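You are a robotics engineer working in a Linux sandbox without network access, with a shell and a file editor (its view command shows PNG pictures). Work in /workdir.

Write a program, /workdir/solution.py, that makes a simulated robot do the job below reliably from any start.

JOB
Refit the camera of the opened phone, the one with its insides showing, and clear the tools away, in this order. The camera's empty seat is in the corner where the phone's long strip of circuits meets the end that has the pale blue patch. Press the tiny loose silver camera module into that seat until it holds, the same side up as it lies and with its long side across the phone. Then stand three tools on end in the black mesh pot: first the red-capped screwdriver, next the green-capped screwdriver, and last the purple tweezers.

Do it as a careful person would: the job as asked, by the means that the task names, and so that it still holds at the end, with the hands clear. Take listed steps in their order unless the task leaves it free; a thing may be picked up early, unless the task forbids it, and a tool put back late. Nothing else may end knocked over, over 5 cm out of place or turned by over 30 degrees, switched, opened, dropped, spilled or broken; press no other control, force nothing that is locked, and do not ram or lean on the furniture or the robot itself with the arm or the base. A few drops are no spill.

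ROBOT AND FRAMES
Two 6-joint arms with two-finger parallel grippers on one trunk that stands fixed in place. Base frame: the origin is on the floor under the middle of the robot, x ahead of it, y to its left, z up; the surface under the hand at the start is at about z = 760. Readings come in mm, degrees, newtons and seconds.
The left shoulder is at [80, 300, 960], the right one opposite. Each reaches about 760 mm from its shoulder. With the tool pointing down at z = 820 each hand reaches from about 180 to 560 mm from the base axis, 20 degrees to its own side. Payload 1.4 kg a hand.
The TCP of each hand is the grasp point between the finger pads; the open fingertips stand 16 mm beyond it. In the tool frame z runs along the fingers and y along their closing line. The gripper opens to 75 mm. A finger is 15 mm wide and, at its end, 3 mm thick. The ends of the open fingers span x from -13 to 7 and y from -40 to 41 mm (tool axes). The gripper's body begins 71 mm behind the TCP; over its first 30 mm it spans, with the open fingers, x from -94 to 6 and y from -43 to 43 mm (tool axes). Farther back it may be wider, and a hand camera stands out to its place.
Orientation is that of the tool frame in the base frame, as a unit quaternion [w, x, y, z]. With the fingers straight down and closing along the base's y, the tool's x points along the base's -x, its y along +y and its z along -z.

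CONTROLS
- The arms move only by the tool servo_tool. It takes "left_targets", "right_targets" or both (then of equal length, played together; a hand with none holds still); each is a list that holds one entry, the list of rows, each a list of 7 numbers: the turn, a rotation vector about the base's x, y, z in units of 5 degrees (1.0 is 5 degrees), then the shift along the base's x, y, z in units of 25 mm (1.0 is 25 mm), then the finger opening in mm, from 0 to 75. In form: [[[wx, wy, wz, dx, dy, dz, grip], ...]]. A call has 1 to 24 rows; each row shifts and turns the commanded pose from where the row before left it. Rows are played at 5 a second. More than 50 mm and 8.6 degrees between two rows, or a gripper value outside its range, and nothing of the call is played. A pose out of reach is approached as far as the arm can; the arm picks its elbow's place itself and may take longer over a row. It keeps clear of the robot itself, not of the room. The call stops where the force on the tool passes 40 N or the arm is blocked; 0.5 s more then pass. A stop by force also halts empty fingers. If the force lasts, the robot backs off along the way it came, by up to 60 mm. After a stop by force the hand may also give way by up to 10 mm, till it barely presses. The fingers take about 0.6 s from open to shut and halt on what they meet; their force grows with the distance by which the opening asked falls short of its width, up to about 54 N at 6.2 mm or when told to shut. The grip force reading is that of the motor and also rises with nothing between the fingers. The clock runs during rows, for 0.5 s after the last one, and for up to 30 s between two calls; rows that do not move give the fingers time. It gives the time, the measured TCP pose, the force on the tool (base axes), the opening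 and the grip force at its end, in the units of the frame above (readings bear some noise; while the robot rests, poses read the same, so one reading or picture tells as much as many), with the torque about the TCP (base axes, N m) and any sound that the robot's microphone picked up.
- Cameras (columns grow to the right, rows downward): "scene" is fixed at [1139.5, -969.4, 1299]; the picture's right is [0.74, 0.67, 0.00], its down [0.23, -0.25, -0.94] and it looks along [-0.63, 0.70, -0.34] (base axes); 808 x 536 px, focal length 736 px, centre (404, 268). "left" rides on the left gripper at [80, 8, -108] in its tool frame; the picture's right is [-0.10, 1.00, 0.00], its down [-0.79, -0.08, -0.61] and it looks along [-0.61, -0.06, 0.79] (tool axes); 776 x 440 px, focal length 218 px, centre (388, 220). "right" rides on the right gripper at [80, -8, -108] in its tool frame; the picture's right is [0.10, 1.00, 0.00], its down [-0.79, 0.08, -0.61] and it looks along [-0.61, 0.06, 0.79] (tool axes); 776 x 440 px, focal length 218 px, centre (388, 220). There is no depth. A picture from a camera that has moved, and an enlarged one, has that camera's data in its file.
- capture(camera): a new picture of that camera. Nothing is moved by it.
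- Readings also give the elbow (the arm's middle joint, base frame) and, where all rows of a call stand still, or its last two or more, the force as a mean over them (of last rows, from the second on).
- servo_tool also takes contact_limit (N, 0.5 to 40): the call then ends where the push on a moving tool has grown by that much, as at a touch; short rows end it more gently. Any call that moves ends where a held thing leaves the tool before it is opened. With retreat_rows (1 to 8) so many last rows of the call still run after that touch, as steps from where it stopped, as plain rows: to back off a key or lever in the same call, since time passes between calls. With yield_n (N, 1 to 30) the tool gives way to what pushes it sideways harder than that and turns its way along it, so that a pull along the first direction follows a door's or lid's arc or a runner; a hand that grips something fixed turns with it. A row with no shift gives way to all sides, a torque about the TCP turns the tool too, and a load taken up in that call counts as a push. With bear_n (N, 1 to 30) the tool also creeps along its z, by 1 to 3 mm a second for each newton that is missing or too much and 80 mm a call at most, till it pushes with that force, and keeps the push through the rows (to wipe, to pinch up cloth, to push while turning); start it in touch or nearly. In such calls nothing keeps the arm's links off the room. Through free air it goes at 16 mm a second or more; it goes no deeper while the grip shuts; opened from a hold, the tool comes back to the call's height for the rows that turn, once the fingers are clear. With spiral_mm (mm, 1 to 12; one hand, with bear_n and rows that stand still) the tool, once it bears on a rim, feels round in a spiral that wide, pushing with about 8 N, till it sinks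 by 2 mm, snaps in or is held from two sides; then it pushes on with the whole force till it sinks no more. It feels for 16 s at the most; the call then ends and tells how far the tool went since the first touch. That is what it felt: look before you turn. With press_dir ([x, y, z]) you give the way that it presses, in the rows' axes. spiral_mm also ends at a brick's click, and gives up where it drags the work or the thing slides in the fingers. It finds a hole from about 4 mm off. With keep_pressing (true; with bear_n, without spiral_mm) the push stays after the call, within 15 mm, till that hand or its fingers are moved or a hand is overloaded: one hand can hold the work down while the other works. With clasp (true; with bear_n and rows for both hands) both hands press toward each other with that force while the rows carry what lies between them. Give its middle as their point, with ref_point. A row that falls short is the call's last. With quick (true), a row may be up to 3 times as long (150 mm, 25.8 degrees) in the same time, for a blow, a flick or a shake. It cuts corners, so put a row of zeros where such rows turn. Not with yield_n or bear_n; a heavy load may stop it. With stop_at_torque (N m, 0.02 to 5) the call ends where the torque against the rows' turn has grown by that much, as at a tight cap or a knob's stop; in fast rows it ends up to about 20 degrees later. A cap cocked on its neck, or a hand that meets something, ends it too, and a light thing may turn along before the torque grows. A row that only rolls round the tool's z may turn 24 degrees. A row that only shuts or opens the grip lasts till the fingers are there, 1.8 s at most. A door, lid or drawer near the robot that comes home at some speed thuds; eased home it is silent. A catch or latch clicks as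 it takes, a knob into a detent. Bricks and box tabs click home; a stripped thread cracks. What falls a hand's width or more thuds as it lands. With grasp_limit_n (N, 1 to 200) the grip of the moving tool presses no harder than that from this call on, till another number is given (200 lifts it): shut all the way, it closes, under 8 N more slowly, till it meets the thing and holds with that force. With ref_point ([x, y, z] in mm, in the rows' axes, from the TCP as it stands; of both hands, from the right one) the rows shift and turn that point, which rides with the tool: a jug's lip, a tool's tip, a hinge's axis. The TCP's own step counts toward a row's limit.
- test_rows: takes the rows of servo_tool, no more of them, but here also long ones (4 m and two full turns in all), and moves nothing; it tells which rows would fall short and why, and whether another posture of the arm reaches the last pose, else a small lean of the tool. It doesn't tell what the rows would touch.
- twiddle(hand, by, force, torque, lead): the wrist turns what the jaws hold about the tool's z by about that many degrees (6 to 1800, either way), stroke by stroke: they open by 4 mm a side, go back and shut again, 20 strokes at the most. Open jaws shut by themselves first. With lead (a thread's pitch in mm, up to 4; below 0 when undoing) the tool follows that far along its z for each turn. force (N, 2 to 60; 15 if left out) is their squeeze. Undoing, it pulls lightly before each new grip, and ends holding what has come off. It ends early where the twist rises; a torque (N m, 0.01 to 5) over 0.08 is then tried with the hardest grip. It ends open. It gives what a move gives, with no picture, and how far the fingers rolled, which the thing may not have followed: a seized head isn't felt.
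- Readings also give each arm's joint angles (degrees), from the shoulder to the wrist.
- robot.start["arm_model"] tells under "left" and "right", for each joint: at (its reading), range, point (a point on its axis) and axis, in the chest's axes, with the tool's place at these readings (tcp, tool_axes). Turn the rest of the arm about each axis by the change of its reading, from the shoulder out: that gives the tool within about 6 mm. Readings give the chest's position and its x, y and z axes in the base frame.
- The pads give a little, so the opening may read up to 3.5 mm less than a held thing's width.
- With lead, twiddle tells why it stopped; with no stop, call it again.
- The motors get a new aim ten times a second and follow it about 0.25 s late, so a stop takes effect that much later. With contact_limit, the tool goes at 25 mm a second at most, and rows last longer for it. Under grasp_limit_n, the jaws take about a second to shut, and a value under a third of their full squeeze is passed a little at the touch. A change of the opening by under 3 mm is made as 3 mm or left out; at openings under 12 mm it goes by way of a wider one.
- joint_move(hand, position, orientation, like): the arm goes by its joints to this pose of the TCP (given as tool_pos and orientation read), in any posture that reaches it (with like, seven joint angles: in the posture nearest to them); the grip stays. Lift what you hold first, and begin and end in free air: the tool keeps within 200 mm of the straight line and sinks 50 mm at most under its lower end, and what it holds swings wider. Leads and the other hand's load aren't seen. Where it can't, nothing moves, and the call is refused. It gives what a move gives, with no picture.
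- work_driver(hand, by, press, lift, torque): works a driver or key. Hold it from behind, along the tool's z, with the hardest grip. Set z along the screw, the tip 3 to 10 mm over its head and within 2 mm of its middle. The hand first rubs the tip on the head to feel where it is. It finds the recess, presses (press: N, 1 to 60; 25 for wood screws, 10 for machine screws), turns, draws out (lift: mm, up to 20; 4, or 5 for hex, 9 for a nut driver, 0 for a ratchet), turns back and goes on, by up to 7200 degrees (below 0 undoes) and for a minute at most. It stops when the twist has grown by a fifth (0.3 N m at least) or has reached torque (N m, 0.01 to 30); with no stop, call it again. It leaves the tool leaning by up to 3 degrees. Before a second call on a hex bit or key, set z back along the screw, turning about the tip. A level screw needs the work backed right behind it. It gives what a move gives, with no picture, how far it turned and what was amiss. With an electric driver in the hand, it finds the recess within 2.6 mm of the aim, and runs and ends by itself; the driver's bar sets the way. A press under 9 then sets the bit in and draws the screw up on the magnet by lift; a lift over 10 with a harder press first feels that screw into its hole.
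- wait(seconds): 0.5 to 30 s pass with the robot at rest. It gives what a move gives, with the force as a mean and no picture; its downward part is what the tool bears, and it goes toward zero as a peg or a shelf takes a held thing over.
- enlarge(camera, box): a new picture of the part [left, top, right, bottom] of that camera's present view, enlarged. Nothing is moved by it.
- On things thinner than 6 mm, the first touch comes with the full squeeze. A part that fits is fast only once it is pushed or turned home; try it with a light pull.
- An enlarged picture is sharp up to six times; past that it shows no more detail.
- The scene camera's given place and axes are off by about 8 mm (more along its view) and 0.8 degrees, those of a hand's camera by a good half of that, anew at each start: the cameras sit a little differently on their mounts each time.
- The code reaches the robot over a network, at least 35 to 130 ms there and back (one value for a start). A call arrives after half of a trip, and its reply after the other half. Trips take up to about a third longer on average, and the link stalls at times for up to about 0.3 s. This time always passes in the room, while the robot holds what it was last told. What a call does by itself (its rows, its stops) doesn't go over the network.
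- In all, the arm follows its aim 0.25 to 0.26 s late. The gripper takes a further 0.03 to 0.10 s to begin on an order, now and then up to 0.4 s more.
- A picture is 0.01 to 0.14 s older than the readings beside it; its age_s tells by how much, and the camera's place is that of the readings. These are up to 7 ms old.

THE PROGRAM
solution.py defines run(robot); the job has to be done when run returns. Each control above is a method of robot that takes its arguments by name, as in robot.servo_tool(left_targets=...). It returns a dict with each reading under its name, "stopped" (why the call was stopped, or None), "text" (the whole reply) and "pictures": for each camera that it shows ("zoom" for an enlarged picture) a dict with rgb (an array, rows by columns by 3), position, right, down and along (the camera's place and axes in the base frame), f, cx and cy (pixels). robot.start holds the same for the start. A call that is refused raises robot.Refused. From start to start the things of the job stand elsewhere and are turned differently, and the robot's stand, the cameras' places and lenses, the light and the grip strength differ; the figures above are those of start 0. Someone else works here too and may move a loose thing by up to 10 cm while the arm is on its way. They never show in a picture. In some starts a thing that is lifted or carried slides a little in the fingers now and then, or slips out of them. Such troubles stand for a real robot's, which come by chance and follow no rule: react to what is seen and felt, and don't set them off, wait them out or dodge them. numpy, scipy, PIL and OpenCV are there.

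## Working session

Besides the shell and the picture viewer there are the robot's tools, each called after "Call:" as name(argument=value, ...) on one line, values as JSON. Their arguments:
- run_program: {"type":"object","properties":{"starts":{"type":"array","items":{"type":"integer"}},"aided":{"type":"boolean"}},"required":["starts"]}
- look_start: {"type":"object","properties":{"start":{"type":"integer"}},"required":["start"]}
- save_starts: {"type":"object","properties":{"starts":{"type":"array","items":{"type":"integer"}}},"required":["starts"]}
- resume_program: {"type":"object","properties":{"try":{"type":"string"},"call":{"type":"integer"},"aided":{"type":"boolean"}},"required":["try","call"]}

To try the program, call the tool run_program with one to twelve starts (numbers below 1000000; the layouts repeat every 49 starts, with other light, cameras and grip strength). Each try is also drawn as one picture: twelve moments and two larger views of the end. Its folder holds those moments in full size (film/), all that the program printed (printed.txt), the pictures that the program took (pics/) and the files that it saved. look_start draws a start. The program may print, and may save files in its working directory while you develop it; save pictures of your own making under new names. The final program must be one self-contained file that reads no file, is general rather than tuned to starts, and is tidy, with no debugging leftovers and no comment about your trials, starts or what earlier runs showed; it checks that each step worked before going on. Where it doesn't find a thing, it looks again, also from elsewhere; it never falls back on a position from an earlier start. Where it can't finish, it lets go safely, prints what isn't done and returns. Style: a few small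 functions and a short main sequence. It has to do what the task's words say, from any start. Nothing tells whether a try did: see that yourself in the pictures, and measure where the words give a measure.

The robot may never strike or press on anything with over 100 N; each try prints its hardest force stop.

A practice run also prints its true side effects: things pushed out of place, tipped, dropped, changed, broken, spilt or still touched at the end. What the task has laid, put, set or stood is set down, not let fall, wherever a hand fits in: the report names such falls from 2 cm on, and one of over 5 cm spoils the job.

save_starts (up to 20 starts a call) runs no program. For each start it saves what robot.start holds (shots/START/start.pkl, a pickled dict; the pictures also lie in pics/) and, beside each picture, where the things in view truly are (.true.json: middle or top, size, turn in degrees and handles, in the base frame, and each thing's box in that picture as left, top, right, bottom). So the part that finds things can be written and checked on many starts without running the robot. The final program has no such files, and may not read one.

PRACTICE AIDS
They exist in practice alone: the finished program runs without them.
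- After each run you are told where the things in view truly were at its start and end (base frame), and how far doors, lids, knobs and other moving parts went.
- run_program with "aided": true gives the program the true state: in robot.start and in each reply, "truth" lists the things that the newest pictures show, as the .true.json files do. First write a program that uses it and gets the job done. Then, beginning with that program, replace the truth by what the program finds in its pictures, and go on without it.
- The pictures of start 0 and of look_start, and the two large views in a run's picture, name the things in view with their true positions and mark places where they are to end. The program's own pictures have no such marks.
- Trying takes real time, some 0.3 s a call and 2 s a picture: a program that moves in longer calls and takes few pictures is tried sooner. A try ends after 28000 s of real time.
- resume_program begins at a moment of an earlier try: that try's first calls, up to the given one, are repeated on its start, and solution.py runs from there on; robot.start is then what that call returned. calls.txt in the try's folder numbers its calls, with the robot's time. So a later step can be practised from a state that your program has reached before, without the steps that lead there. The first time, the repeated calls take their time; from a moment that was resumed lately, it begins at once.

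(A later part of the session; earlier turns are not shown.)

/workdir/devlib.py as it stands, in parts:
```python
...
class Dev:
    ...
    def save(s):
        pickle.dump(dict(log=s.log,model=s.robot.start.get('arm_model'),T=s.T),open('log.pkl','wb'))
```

```bash
cd /workdir; python - <<'E'
from PIL import Image, ImageDraw
d='runs/049_start331/pics/'
fs=['283_right','287_right','298_zoom','306_scene','333_right','350_zoom']
S=Image.new('RGB',(776*2,440*3))
for i,f in enumerate(fs):
    im=Image.open(d+f+'.png').convert('RGB')
    if 'scene' in f: im=im.crop((330,330,560,460))
    im=im.resize((776,440),Image.LANCZOS)
    ImageDraw.Draw(im).text((3,3),f,fill=(255,255,0))
    S.paste(im,((i%2)*776,(i//2)*440))
S.save('tmp/a.png')
E
cat src/b_arm.py src/d_find.py
```

```text
# ---------------------------------------------------------------- the arm and its camera

CAMERA_MOUNT = pose([79.8, -7.7, -107.8], turn("ZYX", [84.4, 0.0, -37.7]))
JOINT_PLAY = np.array([0.16, 0.03, 0.01, 0.01, 0.05, 0.035])
# Spread of the errors that calibrate() finds: five joint zeros, camera shift, camera turn, wrist sag.
ERROR_SPREAD = np.array([1.0, 1.0, 2.0, 2.0, 2.5, 3.5, 3.5, 3.5, 0.4, 0.4, 0.4, 0.1])


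@cache
def hand_parts(opening):
    """Corners of the hand's convex parts in the tool frame: fingers, finger roots, body, motor, camera."""
    def prism(outline, side):
        return [(x, side * (opening / 2 + y), z) for x, z, thick in outline for y in (0, thick)]

    def box(xs, ys, zs):
        return [(x, y, z) for x in xs for y in ys for z in zs]

    blade = [(6, 16, 3), (-8, 16, 3), (-13, 4, 6), (-52, -40, 18), (-52, -66, 26), (8, -66, 26), (7, 0, 8)]
    root = [(-52, -40, 18), (-92, -52, 26), (-92, -66, 26), (-52, -66, 26)]
    camera = [turn("y", angle) @ [21, y, 0] + [80, -8, -112] for angle in range(0, 360, 45) for y in (-16, 16)]
    return [np.array(part, float) for part in (
        prism(blade, 1), prism(blade, -1), prism(root, 1), prism(root, -1), box((-94, 6), (-45, 45), (-90, -66)),
        box((-90, -12), (-32, 32), (-200, -90)), camera)]


class View:
    """A picture of the hand's camera, with the joint angles at which it was taken."""

    def __init__(self, arm, picture):
        self.arm, self.rgb, self.joints, self.opening = arm, picture["rgb"], arm.joints + arm.play, arm.opening
        focal, column, row = picture["f"], picture["cx"] - 0.5, picture["cy"] - 0.5
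        self.lens = np.array([[focal, 0, column], [0, focal, row], [0, 0, 1]])

    def camera(self):
        return self.arm.tool_at(self.joints) @ self.arm.mount()

    def pixels(self, points):
        seen = apply(np.linalg.inv(self.camera()), points) @ self.lens.T
        return seen[..., :2] / np.maximum(seen[..., 2:], 1e-3)

    def parts_in_view(self):
        return [apply(self.arm.tool_at(self.joints), np.maximum(part, -140)) for part in hand_parts(self.opening)[:-1]]

    @lru_cache(32)
    def clear_of_robot(self, margin):
        mask = np.full(self.rgb.shape[:2], 255, np.uint8)
        for part in self.parts_in_view():
            cv2.fillConvexPoly(mask, cv2.convexHull(self.pixels(part).clip(-1e4, 1e4).astype(np.int32)), 0)
        return cv2.erode(mask, np.ones((3, 3)), iterations=max(1, round(margin * self.lens[0, 0] / 130)))

    def sample(self, grid, margin=2.0):
        """The colours seen at a grid of points; nan where the robot hides them or they are out of view."""
        where = self.pixels(grid).astype(np.float32)
        colours = cv2.remap(self.rgb, where, None, cv2.INTER_LINEAR).astype(np.float32)
        colours[cv2.remap(self.clear_of_robot(margin), where, None, cv2.INTER_NEAREST) == 0] = np.nan
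        return colours


class SceneView(View):
    """A new picture of the fixed camera."""

    def __init__(self, arm):
        self.picture = arm.robot.capture(camera="scene")["pictures"]["scene"]
        super().__init__(arm, self.picture)

    def camera(self):
        return pose(self.picture["position"], np.transpose([self.picture[axis] for axis in ("right", "down", "along")]))

    def parts_in_view(self):
        tool, (swing, lift) = self.arm.tool_at(self.joints), self.joints[:2]
        elbow = ARM_BASE + turn("ZY", [swing, lift]) @ UP * UPPER_ARM
        wrist = apply(tool, -WRIST_TO_TCP - [[0, 0, WRIST], [0, 0, 0]])
        return [[ARM_BASE, elbow], [elbow, *wrist], *(apply(tool, part) for part in hand_parts(self.opening))]


class Arm:
    """The right arm, moved and read in true poses rather than in the motors' readings."""

    def __init__(self, robot):
        self.robot, self.errors, self.stand = robot, np.zeros(len(ERROR_SPREAD)), np.eye(4)
        self.joints, self.play, self.grip, self.heard, self.stopped_at = None, np.zeros(6), 75.0, "", None
        self.note(robot.start)

    def note(self, reply):
        w, x, y, z = reply["right_orientation"]
        self.reading = pose(reply["right_tool_pos"], Rotation.from_quat([x, y, z, w]).as_matrix())
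        joints = joints_of(self.reading)
        if self.joints is not None:
            self.play = np.clip(self.play - (joints - self.joints), -JOINT_PLAY, JOINT_PLAY)
        self.joints, self.opening = joints, reply["right_gripper_width"]
        self.clock, self.reply = reply["clock"], reply  #D
        self.heard += " ".join(line for line in reply["text"].splitlines() if line.startswith("heard"))

    def joint_errors(self, joints):
        """What the joints' zeros and the arm's weight add to the angles that the motors read."""
        _, lift, elbow, flex, side, _ = np.radians(joints)
        pitch = np.pi - lift - elbow - flex
        hand = np.sin(pitch) * (1.0 + 0.55 * np.sin(side))
        forearm = hand + 5.8 * np.sin(lift + elbow - np.radians(ELBOW_ZERO))
        sag = np.array([0, 0.04 * (forearm + 9.2 * np.sin(lift)), 0.02 * forearm,
                        0.33 * hand + 0.1 * np.tanh(30 * hand), 0.6 * np.cos(pitch) * np.cos(side), 0])
        return np.r_[0, self.errors[:5]] + sag * (1 + self.errors[11])

    def tool_at(self, joints):
        return self.stand @ pose_of(joints + self.joint_errors(joints))

    def tool(self):
        return self.tool_at(self.joints + self.play)

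    def mount(self):
        return CAMERA_MOUNT @ pose(self.errors[5:8], turn("xyz", self.errors[8:11]))

    def reading_for(self, tool):
        joints = joints_of(np.linalg.inv(self.stand) @ tool)
        return pose_of(joints - self.joint_errors(joints))

    def reaches(self, tool, margin=3.0):
        return reachable(np.linalg.inv(self.stand) @ tool, 0.0) and reachable(self.reading_for(tool), margin)

    def holding(self):
        return self.grip == 0 and self.opening > 1.5

    def play_rows(self, steps, **options):
        """Play steps of (turn in degrees, shift in mm)."""
        rows = [[*(step[:3] / 5), *(step[3:] / 25), self.grip] for step in np.array(steps, float)]
        for first in range(0, len(rows), 24):
            reply = self.robot.servo_tool(right_targets=[np.array(rows[first:first + 24]).tolist()], **options)
            self.note(reply)
            if reply["stopped"]:
                self.note(self.robot.wait(seconds=1.0))
                self.stopped_at = self.tool()
                raise Stopped(reply["stopped"].split(";")[0])

    def follow(self, readings, **options):
        """Play a path, with a new call wherever the first joint turns back, so as to keep track of its play."""
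        path = [self.reading, *readings]
        steps = [np.r_[Rotation.from_matrix(b[:3, :3] @ a[:3, :3].T).as_rotvec(degrees=True), b[:3, 3] - a[:3, 3]]
                 for a, b in zip(path, readings)]
        leftward = np.diff([joints_of(reading)[0] for reading in path]) > 0
        for leg in np.split(np.array(steps), np.flatnonzero(np.diff(leftward)) + 1):
            self.play_rows(leg, **options)

    def move(self, *tools, step=25.0, **options):
        """Go through the poses without a stop."""
        if not all(self.reaches(tool, 0.5) for tool in tools):
            raise Failed("a pose is out of reach")
        stops = [self.reading, *map(self.reading_for, tools)]
        self.follow([on_way for start, goal in zip(stops, stops[1:]) for on_way in way(start, goal, step)], **options)

    def settle(self, tool, within, tries=12, **options):
        """Come to rest at a pose despite the joints' friction."""
        for attempt in range(tries):
            now = self.tool()
            miss = tool[:3, 3] - now[:3, 3]
            askew = Rotation.from_matrix(tool[:3, :3] @ now[:3, :3].T).magnitude() > np.radians(1.5 + within / 4)
            log("   settle", within, attempt, miss, askew) if within < 2 else 0  #D
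            if not askew and np.linalg.norm(miss * [1, 1, 0.4]) < within * (1 + attempt / 12):
                return
            if askew or np.linalg.norm(miss) > 6:
                self.move(tool, step=25.0 if within > 5 else 12.0, **options)
            else:
                self.nudge(miss)

    def nudge(self, by):
        """A small shift by the three big joints alone, since the wrist's joints move in jerks."""
        rates = [(pose_of(self.joints + 0.1 * unit) - self.reading)[:3, 3] / 0.1 for unit in np.eye(6)[:3]]
        self.follow([pose_of(self.joints + np.r_[np.linalg.solve(np.transpose(rates), by), 0, 0, 0])])

    def touch(self, tool):
        """Come down on a surface near the pose, in steps so as not to drift aside, and return the miss."""
        self.settle(shifted(tool, 9 * UP), 1.5, 5)
        for _ in range(5):
            miss = (tool - self.tool())[:3, 3]
            log("   step", -miss, self.reply["right_wrist_force"])  #D
            if miss[2] > -2.5:
                break
            self.nudge([*miss[:2], -2.5])
        self.bear(3)
        log("touch", (self.tool() - tool)[:3, 3])  #D
        return (self.tool() - tool)[:3, 3]

    def bear(self, force, rows=6, wipe=(0, 0), spin=0):
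        """Creep down until the fingertips push with this force, and wipe and turn by that much a row."""
        self.play_rows([[0, 0, spin, *wipe, 0]] * rows, bear_n=force, press_dir=[0, 0, -1])
        log("   bear", force, "tip", apply(self.tool(), [0, 0, 16]), "yaw", yaw_of(self.tool()), self.reply["right_wrist_force"], odd(self.reply))  #D

    def set_grip(self, opening, **options):
        if opening != self.grip:
            self.grip = float(opening)
            self.play_rows(np.zeros((3, 6)), **options)

    def look(self, at=None, zoom=1.0):
        """A picture from the hand's camera once the arm rests, enlarged about the point `at` if that is given."""
        for _ in range(6):
            before = self.joints
            self.note(self.robot.wait(seconds=0.5))
            log("   still moving", self.joints - before) if np.abs(self.joints - before).max() >= 0.2 else 0  #D
            if np.abs(self.joints - before).max() < 0.2:
                break
        if at is None:
            return View(self, self.robot.capture(camera="right")["pictures"]["right"])
        whole = View(self, self.robot.start["pictures"]["right"])
        size = np.array(whole.rgb.shape[1::-1])
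        corner = np.clip(whole.pixels(at) - size / zoom / 2, 0, size - size / zoom - 0.01)
        reply = self.robot.enlarge(camera="right", box=[*corner.tolist(), *(corner + size / zoom).tolist()])
        return View(self, reply["pictures"]["zoom"])


def level_grid(centre, half, step, yaw=0.0):
    """Points of a level rectangle about centre; rows run along its x, columns along its y."""
    xs, ys = (step * np.arange(-round(h / step), round(h / step) + 1) for h in np.broadcast_to(half, 2))
    return apply(pose(centre, turn("z", yaw)), np.stack(np.meshgrid(xs, ys, [0.0], indexing="ij"), -1)[:, :, 0])


@cache
def bench_grid(height, step=1.0):
    return level_grid(MIDDLE + height * UP, [280, 300], step)


# ---------------------------------------------------------------- finding things

MAT, STEEL, BOARD = (75, 85, 105), (185, 187, 190), (52, 52, 50)
FLOOR, LENS, PURPLE = (140, 146, 152), (30, 30, 32), (185, 110, 220)


def tint(*weights):
    """A cue that mixes red, green and blue on a scale where the light's strength and colour only add a constant."""
    return lambda image, step: cv2.GaussianBlur(np.float32(np.log(image + 12.0) @ weights), (3, 3), 0.7)


lightness, redness, greenness, warmth = tint(0.33, 0.33, 0.33), tint(1, -1, 0), tint(-0.5, 1, -0.5), tint(0.5, 0.5, -1)


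def outlines(image, step):
    """A cue for edges and thin lines, be they light or dark."""
    return cv2.GaussianBlur(np.sqrt(np.hypot(*np.gradient(lightness(image, step)))), None, 1.5 / step)


class Thing:
    """A thing as seen from above: the height of its face, the box that is compared, its cues and painted patches.

    A patch is (x from, x to, y from, y to, corner radius, colour); a tool's working end points along its +x.
    The relief tells by such rectangles how high the thing stands in the fingers' way.
    """

    def __init__(self, name, height, half, cues, patches, yaws=360, least=0.6):
        self.name, self.height, self.half, self.cues, self.patches = name, height, half, cues, patches
        self.step, self.least, self.small = min(2.7, np.sqrt(np.prod(half)) / 13), least, max(half) < 20
        self.yaws = np.arange(0, yaws, 100 * self.step / max(half))
        self.relief = [(-half[0] - 3, half[0] + 3, -half[1] - 2, half[1] + 2, 1)]

    def drawn(self, step):
        spots = level_grid([0, 0, 0], self.half, step)[..., :2]
        image = np.zeros(spots.shape[:2] + (3,)) + MAT
        for x0, x1, y0, y1, radius, colour in self.patches:
            beyond = np.abs(spots - [(x0 + x1) / 2, (y0 + y1) / 2]) - [(x1 - x0) / 2 - radius, (y1 - y0) / 2 - radius]
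            distance = np.linalg.norm(np.maximum(beyond, 0), axis=2) + np.minimum(beyond.max(2), 0) - radius
            image += np.clip(0.5 - distance / (1.5 * step), 0, 1)[..., None] * (colour - image)
        return image


def screwdriver(name, cap, cue):
    return Thing(name, 7, (68, 12), (lightness, cue), [
        (37, 63, -1.2, 1.2, 0, (110, 110, 110)), (10, 38, -3.8, 3.8, 0, STEEL), (-54, 22, -4.7, 4.7, 0, STEEL),
        (-63, -52, -9.7, 9.7, 4, cap)])


PHONE = Thing("phone", 3, (82, 42), (lightness, outlines), [
    (-77.5, 77.5, -37, 37, 9, STEEL), (-75.5, 75.5, -35, 35, 7, FLOOR), (-60.5, 48, 13.5, 34, 0, BOARD),
    (48.5, 74.5, -33, 34, 3, BOARD), (-75.5, -53.5, -32, 6, 1, BOARD), (-73.6, -61.3, 10.2, 27.8, 0, BOARD),
    (-25.5, -2, 15, 33, 0, STEEL), (2.5, 14.5, 26, 33, 0, FLOOR), (-38.5, -18.5, -14, 7, 4, (155, 170, 195)),
    (-71.5, -62.5, -13, -1, 0, STEEL), (-60.5, -57, -29, -10, 0, FLOOR), (53.5, 67.5, 13, 25, 0, (165, 140, 105)),
    (50.5, 58.5, -7, 4, 0, FLOOR), (67.5, 74.5, -4, 6, 0, FLOOR)], least=0.5)
PHONE.relief = [(-84, 84, -44, 44, 1), (-78, 78, -38, 38, 7), (-74, 74, -34, 34, 1.5), (-59, 74, 13, 34, 4.5),
                (48, 74, -34, 34, 4.5), (-74, -53, -34, 8, 4.5)]
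SEAT_IN_PHONE = pose([-68.5, 19, 0], turn("z", 90))
SEAT = Thing("seat", 1, (10.4, 7.2), (lightness,), [
    (-20, 20, -20, 20, 0, FLOOR), (-8.8, 8.8, -6.15, 6.15, 0, BOARD)], yaws=180)
MODULE = Thing("camera module", 3, (12, 9), (lightness, warmth), [
    (-8, 8, -5, 5, 0.8, (140, 138, 135)), (-6.7, -1.3, -2.7, 2.7, 2.7, LENS), (1.3, 6.7, -2.7, 2.7, 2.7, LENS)],
    yaws=180, least=0.56)
LENSES = Thing("camera module", 3, (7.6, 4.4), (lightness,), MODULE.patches, yaws=180, least=0.78)
BACK = Thing("camera module", 3, (10, 7), (lightness, warmth), [(-8, 8, -5, 5, 0.3, (170, 170, 175))],
             yaws=180, least=0.86)
POT = Thing("pot", 6, (50, 50), (warmth,), [
    (-40, 40, -40, 40, 40, (45, 44, 41)), (-36, 36, -36, 36, 36, (60, 59, 55))], yaws=1, least=0.72)
RED = screwdriver("red-capped screwdriver", (175, 45, 55), redness)
GREEN = screwdriver("green-capped screwdriver", (110, 165, 70), greenness)
TWEEZERS = Thing("pair of purple tweezers", 5, (68, 12), (outlines, greenness), [
    (0, 42, -5.5, -3, 0, BOARD), (0, 42, 3, 5.5, 0, BOARD), (40, 60, -3, 3, 0, BOARD),
    (-64, -50, -3.3, 3.3, 3.3, PURPLE), (-57, -40, -5.3, 5.3, 5, PURPLE), (-47, 0, -7.3, 7.3, 7, PURPLE),
    (-10, 7, -6.2, 6.2, 2, PURPLE)])


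def mosaic(views, grid):
    """The median of the colours that the views show at a grid of points."""
    samples = np.sort([view.sample(grid) for view in views], axis=0)
    count = np.isfinite(samples).sum(0, keepdims=True)
    return (np.take_along_axis(samples, (count - 1) // 2, 0) + np.take_along_axis(samples, count // 2, 0))[0] / 2


def likeness(image, template):
    seen = np.isfinite(image)
    return max(0.0, np.corrcoef(image[seen], template[seen])[0, 1]) if seen.mean() > 0.3 else 0.0


def search(views, thing, centre, reach, yaws):
    """The pose within reach of centre, at one of the yaws, at which the views look most like the thing."""
    step = thing.step
    grid = level_grid(centre, reach + max(thing.half), step)
    seen, drawn = mosaic(views, grid), thing.drawn(step)
    seen = np.where(np.isfinite(seen), seen, np.nanmedian(seen, axis=(0, 1)))
    pairs = [(cue(seen, step), cue(drawn, step)) for cue in thing.cues]
    middle, best = (len(seen) - 1) / 2, (-1.0, pose(centre))
    for yaw in yaws:
        spin = cv2.getRotationMatrix2D((middle, middle), -yaw, 1)
        scores = [cv2.matchTemplate(cv2.warpAffine(image, spin, image.shape, borderMode=cv2.BORDER_REPLICATE), template,
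                                    cv2.TM_CCOEFF_NORMED).clip(0) for image, template in pairs]
        _, score, _, corner = cv2.minMaxLoc(np.prod(scores, axis=0))
        if score > best[0]:
            offset = step * (np.array(corner[::-1]) + (np.array(drawn.shape[:2]) - 1) / 2 - middle)
            best = score, pose(grid.mean((0, 1)), turn("z", yaw)) @ pose([*offset, 0])
    return best[1]


def refine(views, thing, guess):
    """The pose near guess that fits the views best, and how well it does (1 at most)."""
    step = max(thing.half) / 80
    templates, flat = [cue(thing.drawn(step), step) for cue in thing.cues], level_grid([0, 0, 0], thing.half, step)

    def moved(x):
        return guess @ pose([x[0], x[1], 0], turn("z", np.degrees(x[2] / max(thing.half))))

    def misfit(x):
        seen = mosaic(views, apply(moved(x), flat))
        scores = [likeness(cue(seen, step), template) for cue, template in zip(thing.cues, templates)]
        return -np.prod(scores) ** (1 / len(scores))

    options = dict(initial_simplex=2 * step * np.r_[np.zeros((1, 3)), np.eye(3)], xatol=step / 10, fatol=1e-3)
    best = minimize(misfit, np.zeros(3), method="Nelder-Mead", options=options)
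    return moved(best.x), -best.fun


def locate(views, thing, centre=None, reach=250.0):
    """The thing's pose and its score, at any yaw and anywhere on the bench unless a centre is given."""
    centre = MIDDLE + thing.height * UP if centre is None else centre
    return refine(views, thing, search(views, thing, centre, reach, thing.yaws))


def confirm(view, thing, expected, least, reach=9.0):
    """The exact pose of a thing that has to be seen about where it is expected."""
    place, score = refine([view], thing, search([view], thing, expected[:3, 3], reach, [yaw_of(expected)]))
    log("confirm", thing.name, fmt(np.linalg.inv(expected) @ place), score)  #D
    dump([view], "confirm")  #D
    if score < least or np.linalg.norm((place - expected)[:3, 3]) > 1.5 * reach:
        raise Unseen(f"the {thing.name} is not where it should be")
    return place
```

View /workdir/tmp/a.png

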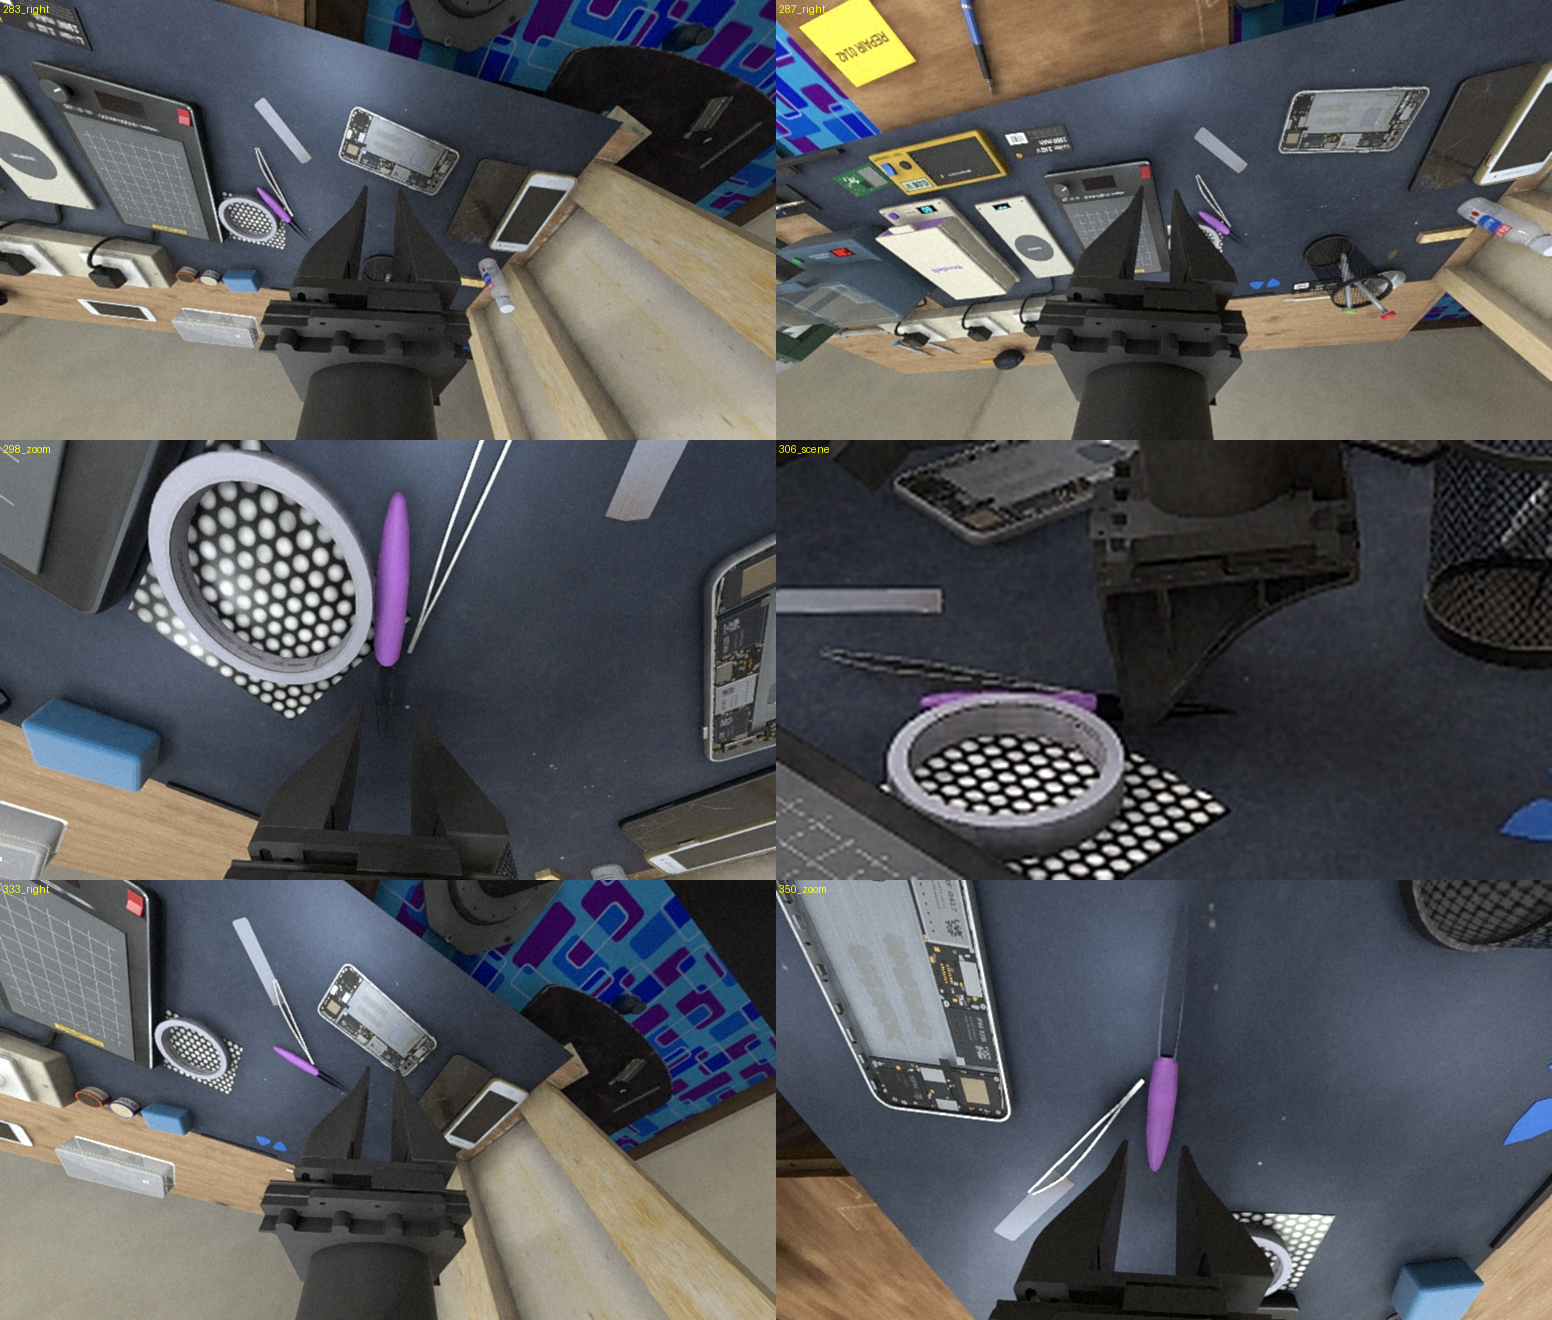

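```bash
cd /workdir; ls runs/049_start336/pics/*zoom.png runs/049_start339/pics/*zoom.png; cat runs/049_start336/printed.txt runs/049_start339/printed.txt; python sheet.py 3 560 $(ls runs/049_start336/pics/*zoom.png | head -6) $(ls runs/049_start339/pics/*zoom.png | head -9); cat t_plan.py; cat tmp/res.txt; cat build.sh final.sh src/dev.py
```

```text
runs/049_start336/pics/082_zoom.png
runs/049_start336/pics/102_zoom.png
runs/049_start336/pics/115_zoom.png
runs/049_start336/pics/125_zoom.png
runs/049_start336/pics/139_zoom.png
runs/049_start336/pics/166_zoom.png
runs/049_start336/pics/234_zoom.png
runs/049_start336/pics/299_zoom.png
runs/049_start336/pics/354_zoom.png
runs/049_start339/pics/082_zoom.png
runs/049_start339/pics/105_zoom.png
runs/049_start339/pics/145_zoom.png
runs/049_start339/pics/163_zoom.png
runs/049_start339/pics/180_zoom.png
runs/049_start339/pics/188_zoom.png
runs/049_start339/pics/201_zoom.png
runs/049_start339/pics/227_zoom.png
runs/049_start339/pics/289_zoom.png
runs/049_start339/pics/354_zoom.png
runs/049_start339/pics/404_zoom.png
The job is done.
Trying again: the seat is not where it should be
The job is done.
from lib import *
import lib
from tools_truth import truth
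arm,V,D=load_views('tmp/cal0.pkl'); arm.errors=arm.errors*0; arm.stand=np.eye(4); arm.grip=0; arm.opening=5
G=bench_grid(2.0,2.0)
def boxmask(c,yaw,hx,hy):
    l=apply(np.linalg.inv(pose([*c[:2],762],turn('z',yaw))),G); return (np.abs(l[...,0])<hx)&(np.abs(l[...,1])<hy)
def scene(s):
    T=truth(s); m=T['camera module']['centre']; dx,dy=m[0]-440,m[1]+170
    P={PHONE:pose([*T['opened phone']['centre'][:2],763],turn('z',T['opened phone']['yaw'])),MODULE:pose([*m[:2],763],turn('z',8)),
       RED:pose([382+dx,-267+dy,767],turn('z',-173)),GREEN:pose([386+dx,-310+dy,767],turn('z',-173)),
       TWEEZERS:pose([*T['purple tweezers']['centre'][:2],765],turn('z',T['purple tweezers']['yaw'])),POT:pose([*T['pen pot']['centre'][:2],766])}
    fixed=(G[...,0]<243+dx)|(G[...,0]>700+dx)|boxmask([461+dx,-494+dy],-3,120,82)|boxmask([530+dx,-368+dy],0,55,55)|boxmask([443+dx,-325+dy],26,58,8)|boxmask([363+dx,-310+dy],42,45,10)|boxmask([410+dx,30+dy],0,80,80)
    return P,fixed
def clutter(P,fixed,gone=()):
    c=fixed.copy()
    for t,p in P.items():
        if t not in gone: c|=boxmask(p[:3,3],yaw_of(p),*{PHONE:(80,40),MODULE:(10,7),POT:(42,42)}.get(t,(65,9)))
    return np.uint8(c)
class FakeArm(Arm):
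    def __init__(s): s.errors=arm.errors; s.stand=np.eye(4); s.grip=0; s.opening=12; s.T=None; s.path=[]
    def tool(s): return s.T
    def settle(s,t,*a,**k): s.T=t; s.path.append(t)
    def move(s,*t,**k): s.T=t[-1]; s.path+=t
def test(s,P,fixed,things,draw=None):
    a=FakeArm(); b=Bench(a); b.pot=P[POT]; o=[]; gone=[]; im=None
    for th,lean in things:
        place=P[th]; r=''; t0=time.time()
        seat=P[PHONE]@SEAT_IN_PHONE
        goals=[(0,seat@pose(9*UP,turn('z',sp))) for sp in (0,180)] if th is MODULE else places_in_pot(b,lean)
        try:
            for k in range(3):
                b.heights=np.float32(CLUTTER*clutter({**P,th:place},fixed,gone))
                if th is MODULE:
                    b.mark(PHONE,P[PHONE])
                    if b.height_at(place[:3,3],8)%CLUTTER: r+='NOTFLAT'
                b.mark(th,place)
                if im is None: im=cv2.resize(np.uint8(np.sqrt(b.heights)*40),None,fx=2,fy=2,interpolation=0)
                g,goal,direct=plan(b,th,place,goals,True); b.hold=g
                r+='%s(a%d w%d p%d c%d)'%('D' if direct else 'R',g.along,g.width,g.pitch,grip_cost(b,place,g))
                if not direct or th is MODULE:
                    t1=time.time(); a.T=place@g.tool; a.path=[]; t=goal@g.tool
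                    b.carry(b.raised(t@pose([-12,0,-4]),TABLE+15) if direct else t)
                    pts=np.array([(p@np.linalg.inv(g.tool))[:3,3] for p in a.path]); r+='L%d/%d/%d/%d'%(pts[0,2]-th.height-760,pts[:,2].mean()-th.height-760,pts[:,2].max()-th.height-760,pts[-1,2]-th.height-760)+'s%.0f'%spin_between(place@g.tool,t)
                    if th is MODULE: cv2.polylines(im,[np.int32(pts[:,1::-1]-G[0,0,1::-1])],False,255,2)
                if direct:
                    if th is not MODULE:
                        u=b.raised(goal@g.tool); d=np.linalg.norm((u-goal@g.tool)[:2,3]); b.level=912
                        if d>1 or not a.reaches(u): r+=' DRAWN%d'%d
                    break
                place=goal
        except Failed as e: r+='FAIL '+str(e)
        o.append(r+(' %ds'%(time.time()-t0) if time.time()-t0>15 else '')); gone.append(th)
    cv2.imwrite('tmp/route%02d.png'%s,im[30:500,170:560][::-1,::-1])
    print(s,' | '.join(o),flush=True)
if __name__=='__main__':
    for s in eval(sys.argv[1]):
        P,fixed=scene(s); test(s,P,fixed,[(MODULE,0),(RED,40),(GREEN,-40),(TWEEZERS,0)])
def run(robot):
    arm,V=resumed(robot,'/workdir/runs/RUN/v002_over.pkl'); bench=Bench(arm); start_log(arm)
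    arm.stopped_at=pose(STOP)
    print(keep_trying(bench,refit_camera))
    withdraw(bench)
#!/bin/bash
# dev build: library parts + dev helpers + stdin
cd /workdir; cat src/[a-y]_*.py src/dev.py > lib.py; cat lib.py - > solution.py
#!/bin/bash
# final build: the parts without their #D lines
cd /workdir; cat src/[a-y]_*.py | grep -v '#D$' > solution.py
# ---- dev helpers
import pickle,sys,time
np.set_printoptions(precision=2,suppress=True,linewidth=200)
def dump_views(name,views,**k):
    pickle.dump(dict(views=[dict(rgb=v.rgb,joints=v.joints,opening=v.opening,lens=v.lens) for v in views],errors=views[0].arm.errors,stand=views[0].arm.stand,**k),open(name,'wb'))
def load_views(name):
    D=pickle.load(open(name,'rb')); arm=Arm.__new__(Arm); arm.errors=D['errors']; arm.stand=D.get('stand',np.eye(4)); V=[]
    for d in D['views']:
        v=View.__new__(View); v.__dict__.update(d); v.arm=arm; V.append(v)
    return arm,V,D
def resumed(robot,name):
    robot.start['pictures']=robot.capture(camera='right')['pictures']
    a0,V,D=load_views(name); arm=Arm(robot); arm.errors,arm.stand=a0.errors,a0.stand; arm.grip=float(round(arm.opening)); arm.look()
    for v in V: v.arm=arm
    return arm,V
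def fmt(T): 
    R=T[:3,:3]; return '%s yaw %.1f'%(T[:3,3],yaw_of(T))
KNOWN=('clock','left_','right_tool_pos','right_orientation','right_wrist_force','right_mean force','right_torque','right_gripper','right_joint angles','right_elbow','right joints allow','chest ','truth')
def odd(reply): return [l[:200] for l in reply['text'].split('\n') if not l.startswith(KNOWN)]
LOG=[None,0,None]
def log(*a):
    if LOG[0]:
        print('%.0f'%LOG[2].clock,*[round(x,2) if isinstance(x,float) else x for x in a],file=LOG[0],flush=True)
def dump(views,tag):
    if LOG[0]: LOG[1]+=1; dump_views('v%03d_%s.pkl'%(LOG[1],tag),views); log('dump',LOG[1],tag)
def start_log(arm): LOG[0]=open('log.txt','w'); LOG[2]=arm; watch_truth(arm.robot)
_enl=[None]
def watch_truth(robot):
    enlarge=robot.enlarge
    def spy(**k):
        r=enlarge(**k)
        try:
            T=r.get('truth') or []
            if isinstance(T,dict): T=T.get('things',[])
            for t in T:
                if t['name'] in ('camera module','opened phone'): log('   TRUE',t['name'],t['centre'],t.get('yaw'),t.get('tilt'),t.get('foot_top_z'))
        except Exception as e: log('   truth?',repr(e))
        return r
    try: robot.enlarge=spy
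    except Exception as e: log('no spy',repr(e))
```

View /workdir/tmp/a.png

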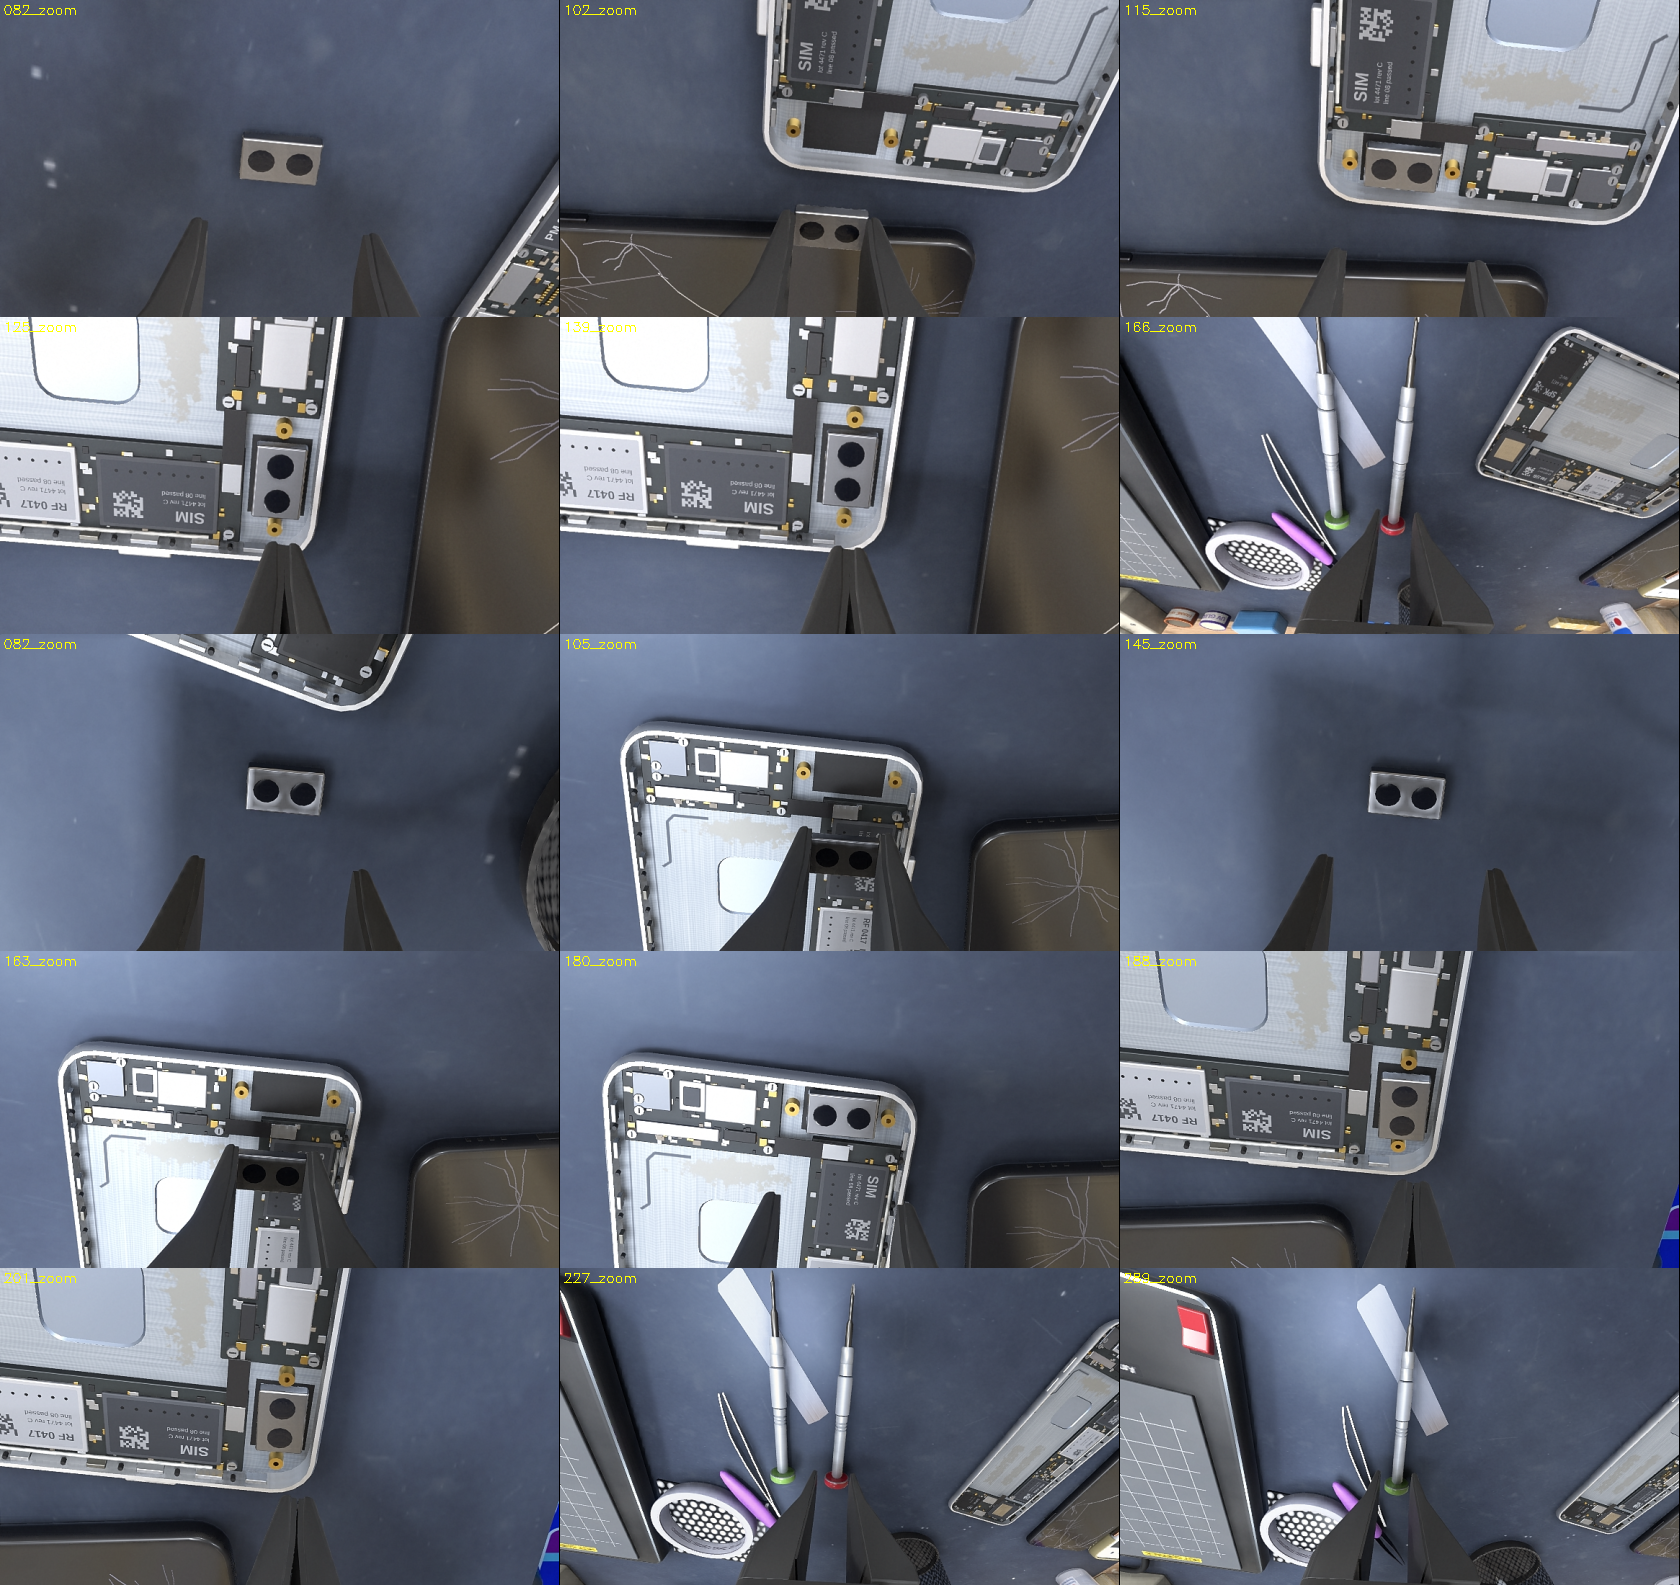

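```bash
cd /workdir
cat > solution.py <<'E'
def run(robot):
    r = robot.wait(seconds=0.5)
    print({k: r[k] for k in ("right_tool_pos", "right_orientation", "right_gripper_width", "right_gripper_force")})
    robot.enlarge(camera="scene", box=[330, 320, 530, 453])
    robot.enlarge(camera="right", box=[238, 60, 538, 230])
E
```

```text
(no output)
```

Call:
resume_program(try="049_start331", call=278)

```text
start 331: the program ran to its end; ended at 375 s after 3 calls; force stops 0; side effects: purple tweezers is still touched; purple tweezers leg is still touched; picture: runs/050_start331/film.png
truly, at the start (base frame, mm): opened phone middle [405.0, -156.0, 763.0], turned -100.0 degrees; red-capped screwdriver middle [428.0, -267.0, 766.0], turned 87.0 degrees; pen pot middle [569.0, -185.0, 809.0], turned -132.0 degrees; green-capped screwdriver middle [432.0, -310.0, 766.0], turned 87.0 degrees; purple tweezers middle [553.0, -313.0, 766.0], turned 39.0 degrees; steel pry card middle [413.0, -310.0, 760.0], turned -138.0 degrees; green swivel cap middle [493.0, -302.0, 770.0], turned to -2.9 degrees (shut 0.0, open 360.0); red swivel cap middle [489.0, -259.0, 770.0], turned to -2.9 degrees (shut 0.0, open 360.0); heating plate switch middle [413.0, -418.0, 780.0], turned to -11.0 degrees (shut -11.0, open 11.0); steel tweezers leg middle [498.0, -329.0, 763.0], turned to -0.0 degrees (shut 0.0, open 1.0); steel tweezers middle [493.0, -325.0, 763.0], turned -154.0 degrees; purple tweezers leg middle [549.0, -313.0, 766.0], turned to -0.0 degrees (shut 0.0, open 1.0); camera module middle [490.0, -170.0, 761.0], turned -82.0 degrees; tape roll middle [566.0, -370.0, 770.0], turned -160.0 degrees; bubble wrap middle [582.0, -366.0, 761.0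], its own corners [[533.0, -314.0, 761.0], [527.0, -410.0, 761.0], [631.0, -418.0, 761.0], [637.0, -322.0, 761.0]], 100% lying open; screen heating plate middle [511.0, -494.0, 771.0], turned -93.0 degrees
truly, at the end (base frame, mm): opened phone middle [405.0, -155.0, 763.0], turned -100.0 degrees; red-capped screwdriver middle [656.0, -111.0, 820.0], turned 125.0 degrees; pen pot middle [642.0, -127.0, 809.0], turned -132.0 degrees; green-capped screwdriver middle [644.0, -124.0, 813.0], turned 64.0 degrees; purple tweezers middle [553.0, -313.0, 791.0], turned 39.0 degrees; purple tweezers leg middle [550.0, -313.0, 791.0], turned to 1.1 degrees (shut 0.0, open 1.0); tape roll middle [566.0, -370.0, 770.0], turned -160.0 degrees; steel tweezers middle [493.0, -325.0, 763.0], turned -154.0 degrees; bubble wrap middle [582.0, -366.0, 761.0], its own corners [[533.0, -314.0, 761.0], [527.0, -410.0, 761.0], [631.0, -418.0, 761.0], [637.0, -322.0, 761.0]], 100% lying open; steel tweezers leg middle [498.0, -329.0, 763.0], turned to -0.0 degrees (shut 0.0, open 1.0); steel pry card middle [413.0, -310.0, 760.0], turned -138.0 degrees; opening pick middle [727.0, -252.0, 760.0], turned -30.0 degrees; opening pick middle [727.0, -215.0, 760.0], turned -80.0 degrees; green swivel cap middle [676.0, -139.0, 864.0], turned to -0.2 degrees (shut 0.0, open 360.0); nylon spudger middle [768.0, -285.0, 762.0], turned -87.0 degrees; heating plate switch middle [413.0, -418.0, 780.0], turned to -11.0 degrees (shut -11.0, open 11.0)
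truly, parts that move: green swivel cap turns from 0 (shut) to 360 (open) degrees: -2.9 at the start, -6.5 to -0.2 on the way, -0.2 at the end; red swivel cap turns from 0 (shut) to 360 (open) degrees: -2.9 at the start, -10.1 to -2.9 on the way, -6.7 at the end; heating plate switch turns from -11 (shut) to 11 (open) degrees: -11 at the start, -11 to -11 on the way, -11 at the end; steel tweezers leg turns from 0 (shut) to 1 (open) degrees: -0 at the start, -0 to -0 on the way, -0 at the end; purple tweezers leg turns from 0 (shut) to 1 (open) degrees: -0 at the start, -0 to 1.1 on the way, 1.1 at the end; heating plate dial turns from 0 (shut) to 240 (open) degrees: 0 at the start, 0 to 0 on the way, 0 at the end; white phone side key slides from 0 (shut) to 1 (open) mm: -0 at the start, -0 to -0 on the way, -0 at the end
{'right_tool_pos': [577.3, -299.6, 804.4], 'right_orientation': [0.112, -0.348, 0.93, 0.027], 'right_gripper_width': 7.5, 'right_gripper_force': 39.4}
```

Call:
resume_program(try="049_start331", call=279)

```text
start 331: the program ran to its end; ended at 379 s after 3 calls; force stops 0; side effects: steel tweezers was pushed out of place; purple tweezers is still touched; purple tweezers leg is still touched; picture: runs/051_start331/film.png
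truly, at the start (base frame, mm): opened phone middle [405.0, -156.0, 763.0], turned -100.0 degrees; red-capped screwdriver middle [428.0, -267.0, 766.0], turned 87.0 degrees; pen pot middle [569.0, -185.0, 809.0], turned -132.0 degrees; green-capped screwdriver middle [432.0, -310.0, 766.0], turned 87.0 degrees; purple tweezers middle [553.0, -313.0, 766.0], turned 39.0 degrees; steel pry card middle [413.0, -310.0, 760.0], turned -138.0 degrees; green swivel cap middle [493.0, -302.0, 770.0], turned to -2.9 degrees (shut 0.0, open 360.0); red swivel cap middle [489.0, -259.0, 770.0], turned to -2.9 degrees (shut 0.0, open 360.0); heating plate switch middle [413.0, -418.0, 780.0], turned to -11.0 degrees (shut -11.0, open 11.0); steel tweezers leg middle [498.0, -329.0, 763.0], turned to -0.0 degrees (shut 0.0, open 1.0); steel tweezers middle [493.0, -325.0, 763.0], turned -154.0 degrees; purple tweezers leg middle [549.0, -313.0, 766.0], turned to -0.0 degrees (shut 0.0, open 1.0); camera module middle [490.0, -170.0, 761.0], turned -82.0 degrees; tape roll middle [566.0, -370.0, 770.0], turned -160.0 degrees; bubble wrap middle [582.0, -366.0, 761.0], its own corners [[533.0, -314.0, 761.0], [527.0, -410.0, 761.0], [631.0, -418.0, 761.0], [637.0, -322.0, 761.0]], 100% lying open; screen heating plate middle [511.0, -494.0, 771.0], turned -93.0 degrees
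truly, at the end (base frame, mm): opened phone middle [405.0, -155.0, 763.0], turned -100.0 degrees; red-capped screwdriver middle [656.0, -111.0, 820.0], turned 125.0 degrees; pen pot middle [642.0, -127.0, 809.0], turned -132.0 degrees; green-capped screwdriver middle [644.0, -124.0, 813.0], turned 64.0 degrees; purple tweezers middle [508.0, -199.0, 780.0], turned 64.0 degrees; purple tweezers leg middle [505.0, -201.0, 779.0], turned to 1.1 degrees (shut 0.0, open 1.0); steel tweezers middle [461.0, -254.0, 763.0], turned -135.0 degrees; opened phone side key middle [449.0, -122.0, 764.0], slid to -0.0 (shut 0.0, open 1.0); steel tweezers leg middle [467.0, -256.0, 763.0], turned to -0.0 degrees (shut 0.0, open 1.0); camera module middle [435.0, -91.0, 763.0], turned -100.0 degrees; steel pry card middle [413.0, -310.0, 760.0], turned -138.0 degrees; green swivel cap middle [676.0, -139.0, 864.0], turned to -0.2 degrees (shut 0.0, open 360.0); cracked black phone middle [455.0, -4.0, 764.0], turned -88.0 degrees; red swivel cap middle [668.0, -97.0, 880.0], turned to -6.7 degrees (shut 0.0, open 360.0); tape roll middle [566.0, -370.0, 770.0], turned -160.0 degrees; bubble wrap middle [582.0, -366.0, 761.0], its own corners [[533.0, -314.0, 761.0], [527.0, -410.0, 761.0], [631.0, -418.0, 761.0], [637.0, -322.0, 761.0]], 100% lying open
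truly, parts that move: green swivel cap turns from 0 (shut) to 360 (open) degrees: -2.9 at the start, -2.9 to -0.2 on the way, -0.2 at the end; red swivel cap turns from 0 (shut) to 360 (open) degrees: -2.9 at the start, -6.7 to -2.9 on the way, -6.7 at the end; heating plate switch turns from -11 (shut) to 11 (open) degrees: -11 at the start, -11 to -11 on the way, -11 at the end; steel tweezers leg turns from 0 (shut) to 1 (open) degrees: -0 at the start, -0 to -0 on the way, -0 at the end; purple tweezers leg turns from 0 (shut) to 1 (open) degrees: -0 at the start, -0 to 1.1 on the way, 1.1 at the end; opened phone side key slides from 0 (shut) to 1 (open) mm: -0 at the start, -0 to -0 on the way, -0 at the end; cracked black phone side key slides from 0 (shut) to 1 (open) mm: -0 at the start, -0 to -0 on the way, -0 at the end
{'right_tool_pos': [521.5, -170.0, 800.1], 'right_orientation': [0.106, -0.544, 0.831, 0.046], 'right_gripper_width': 7.5, 'right_gripper_force': 31.9}
```

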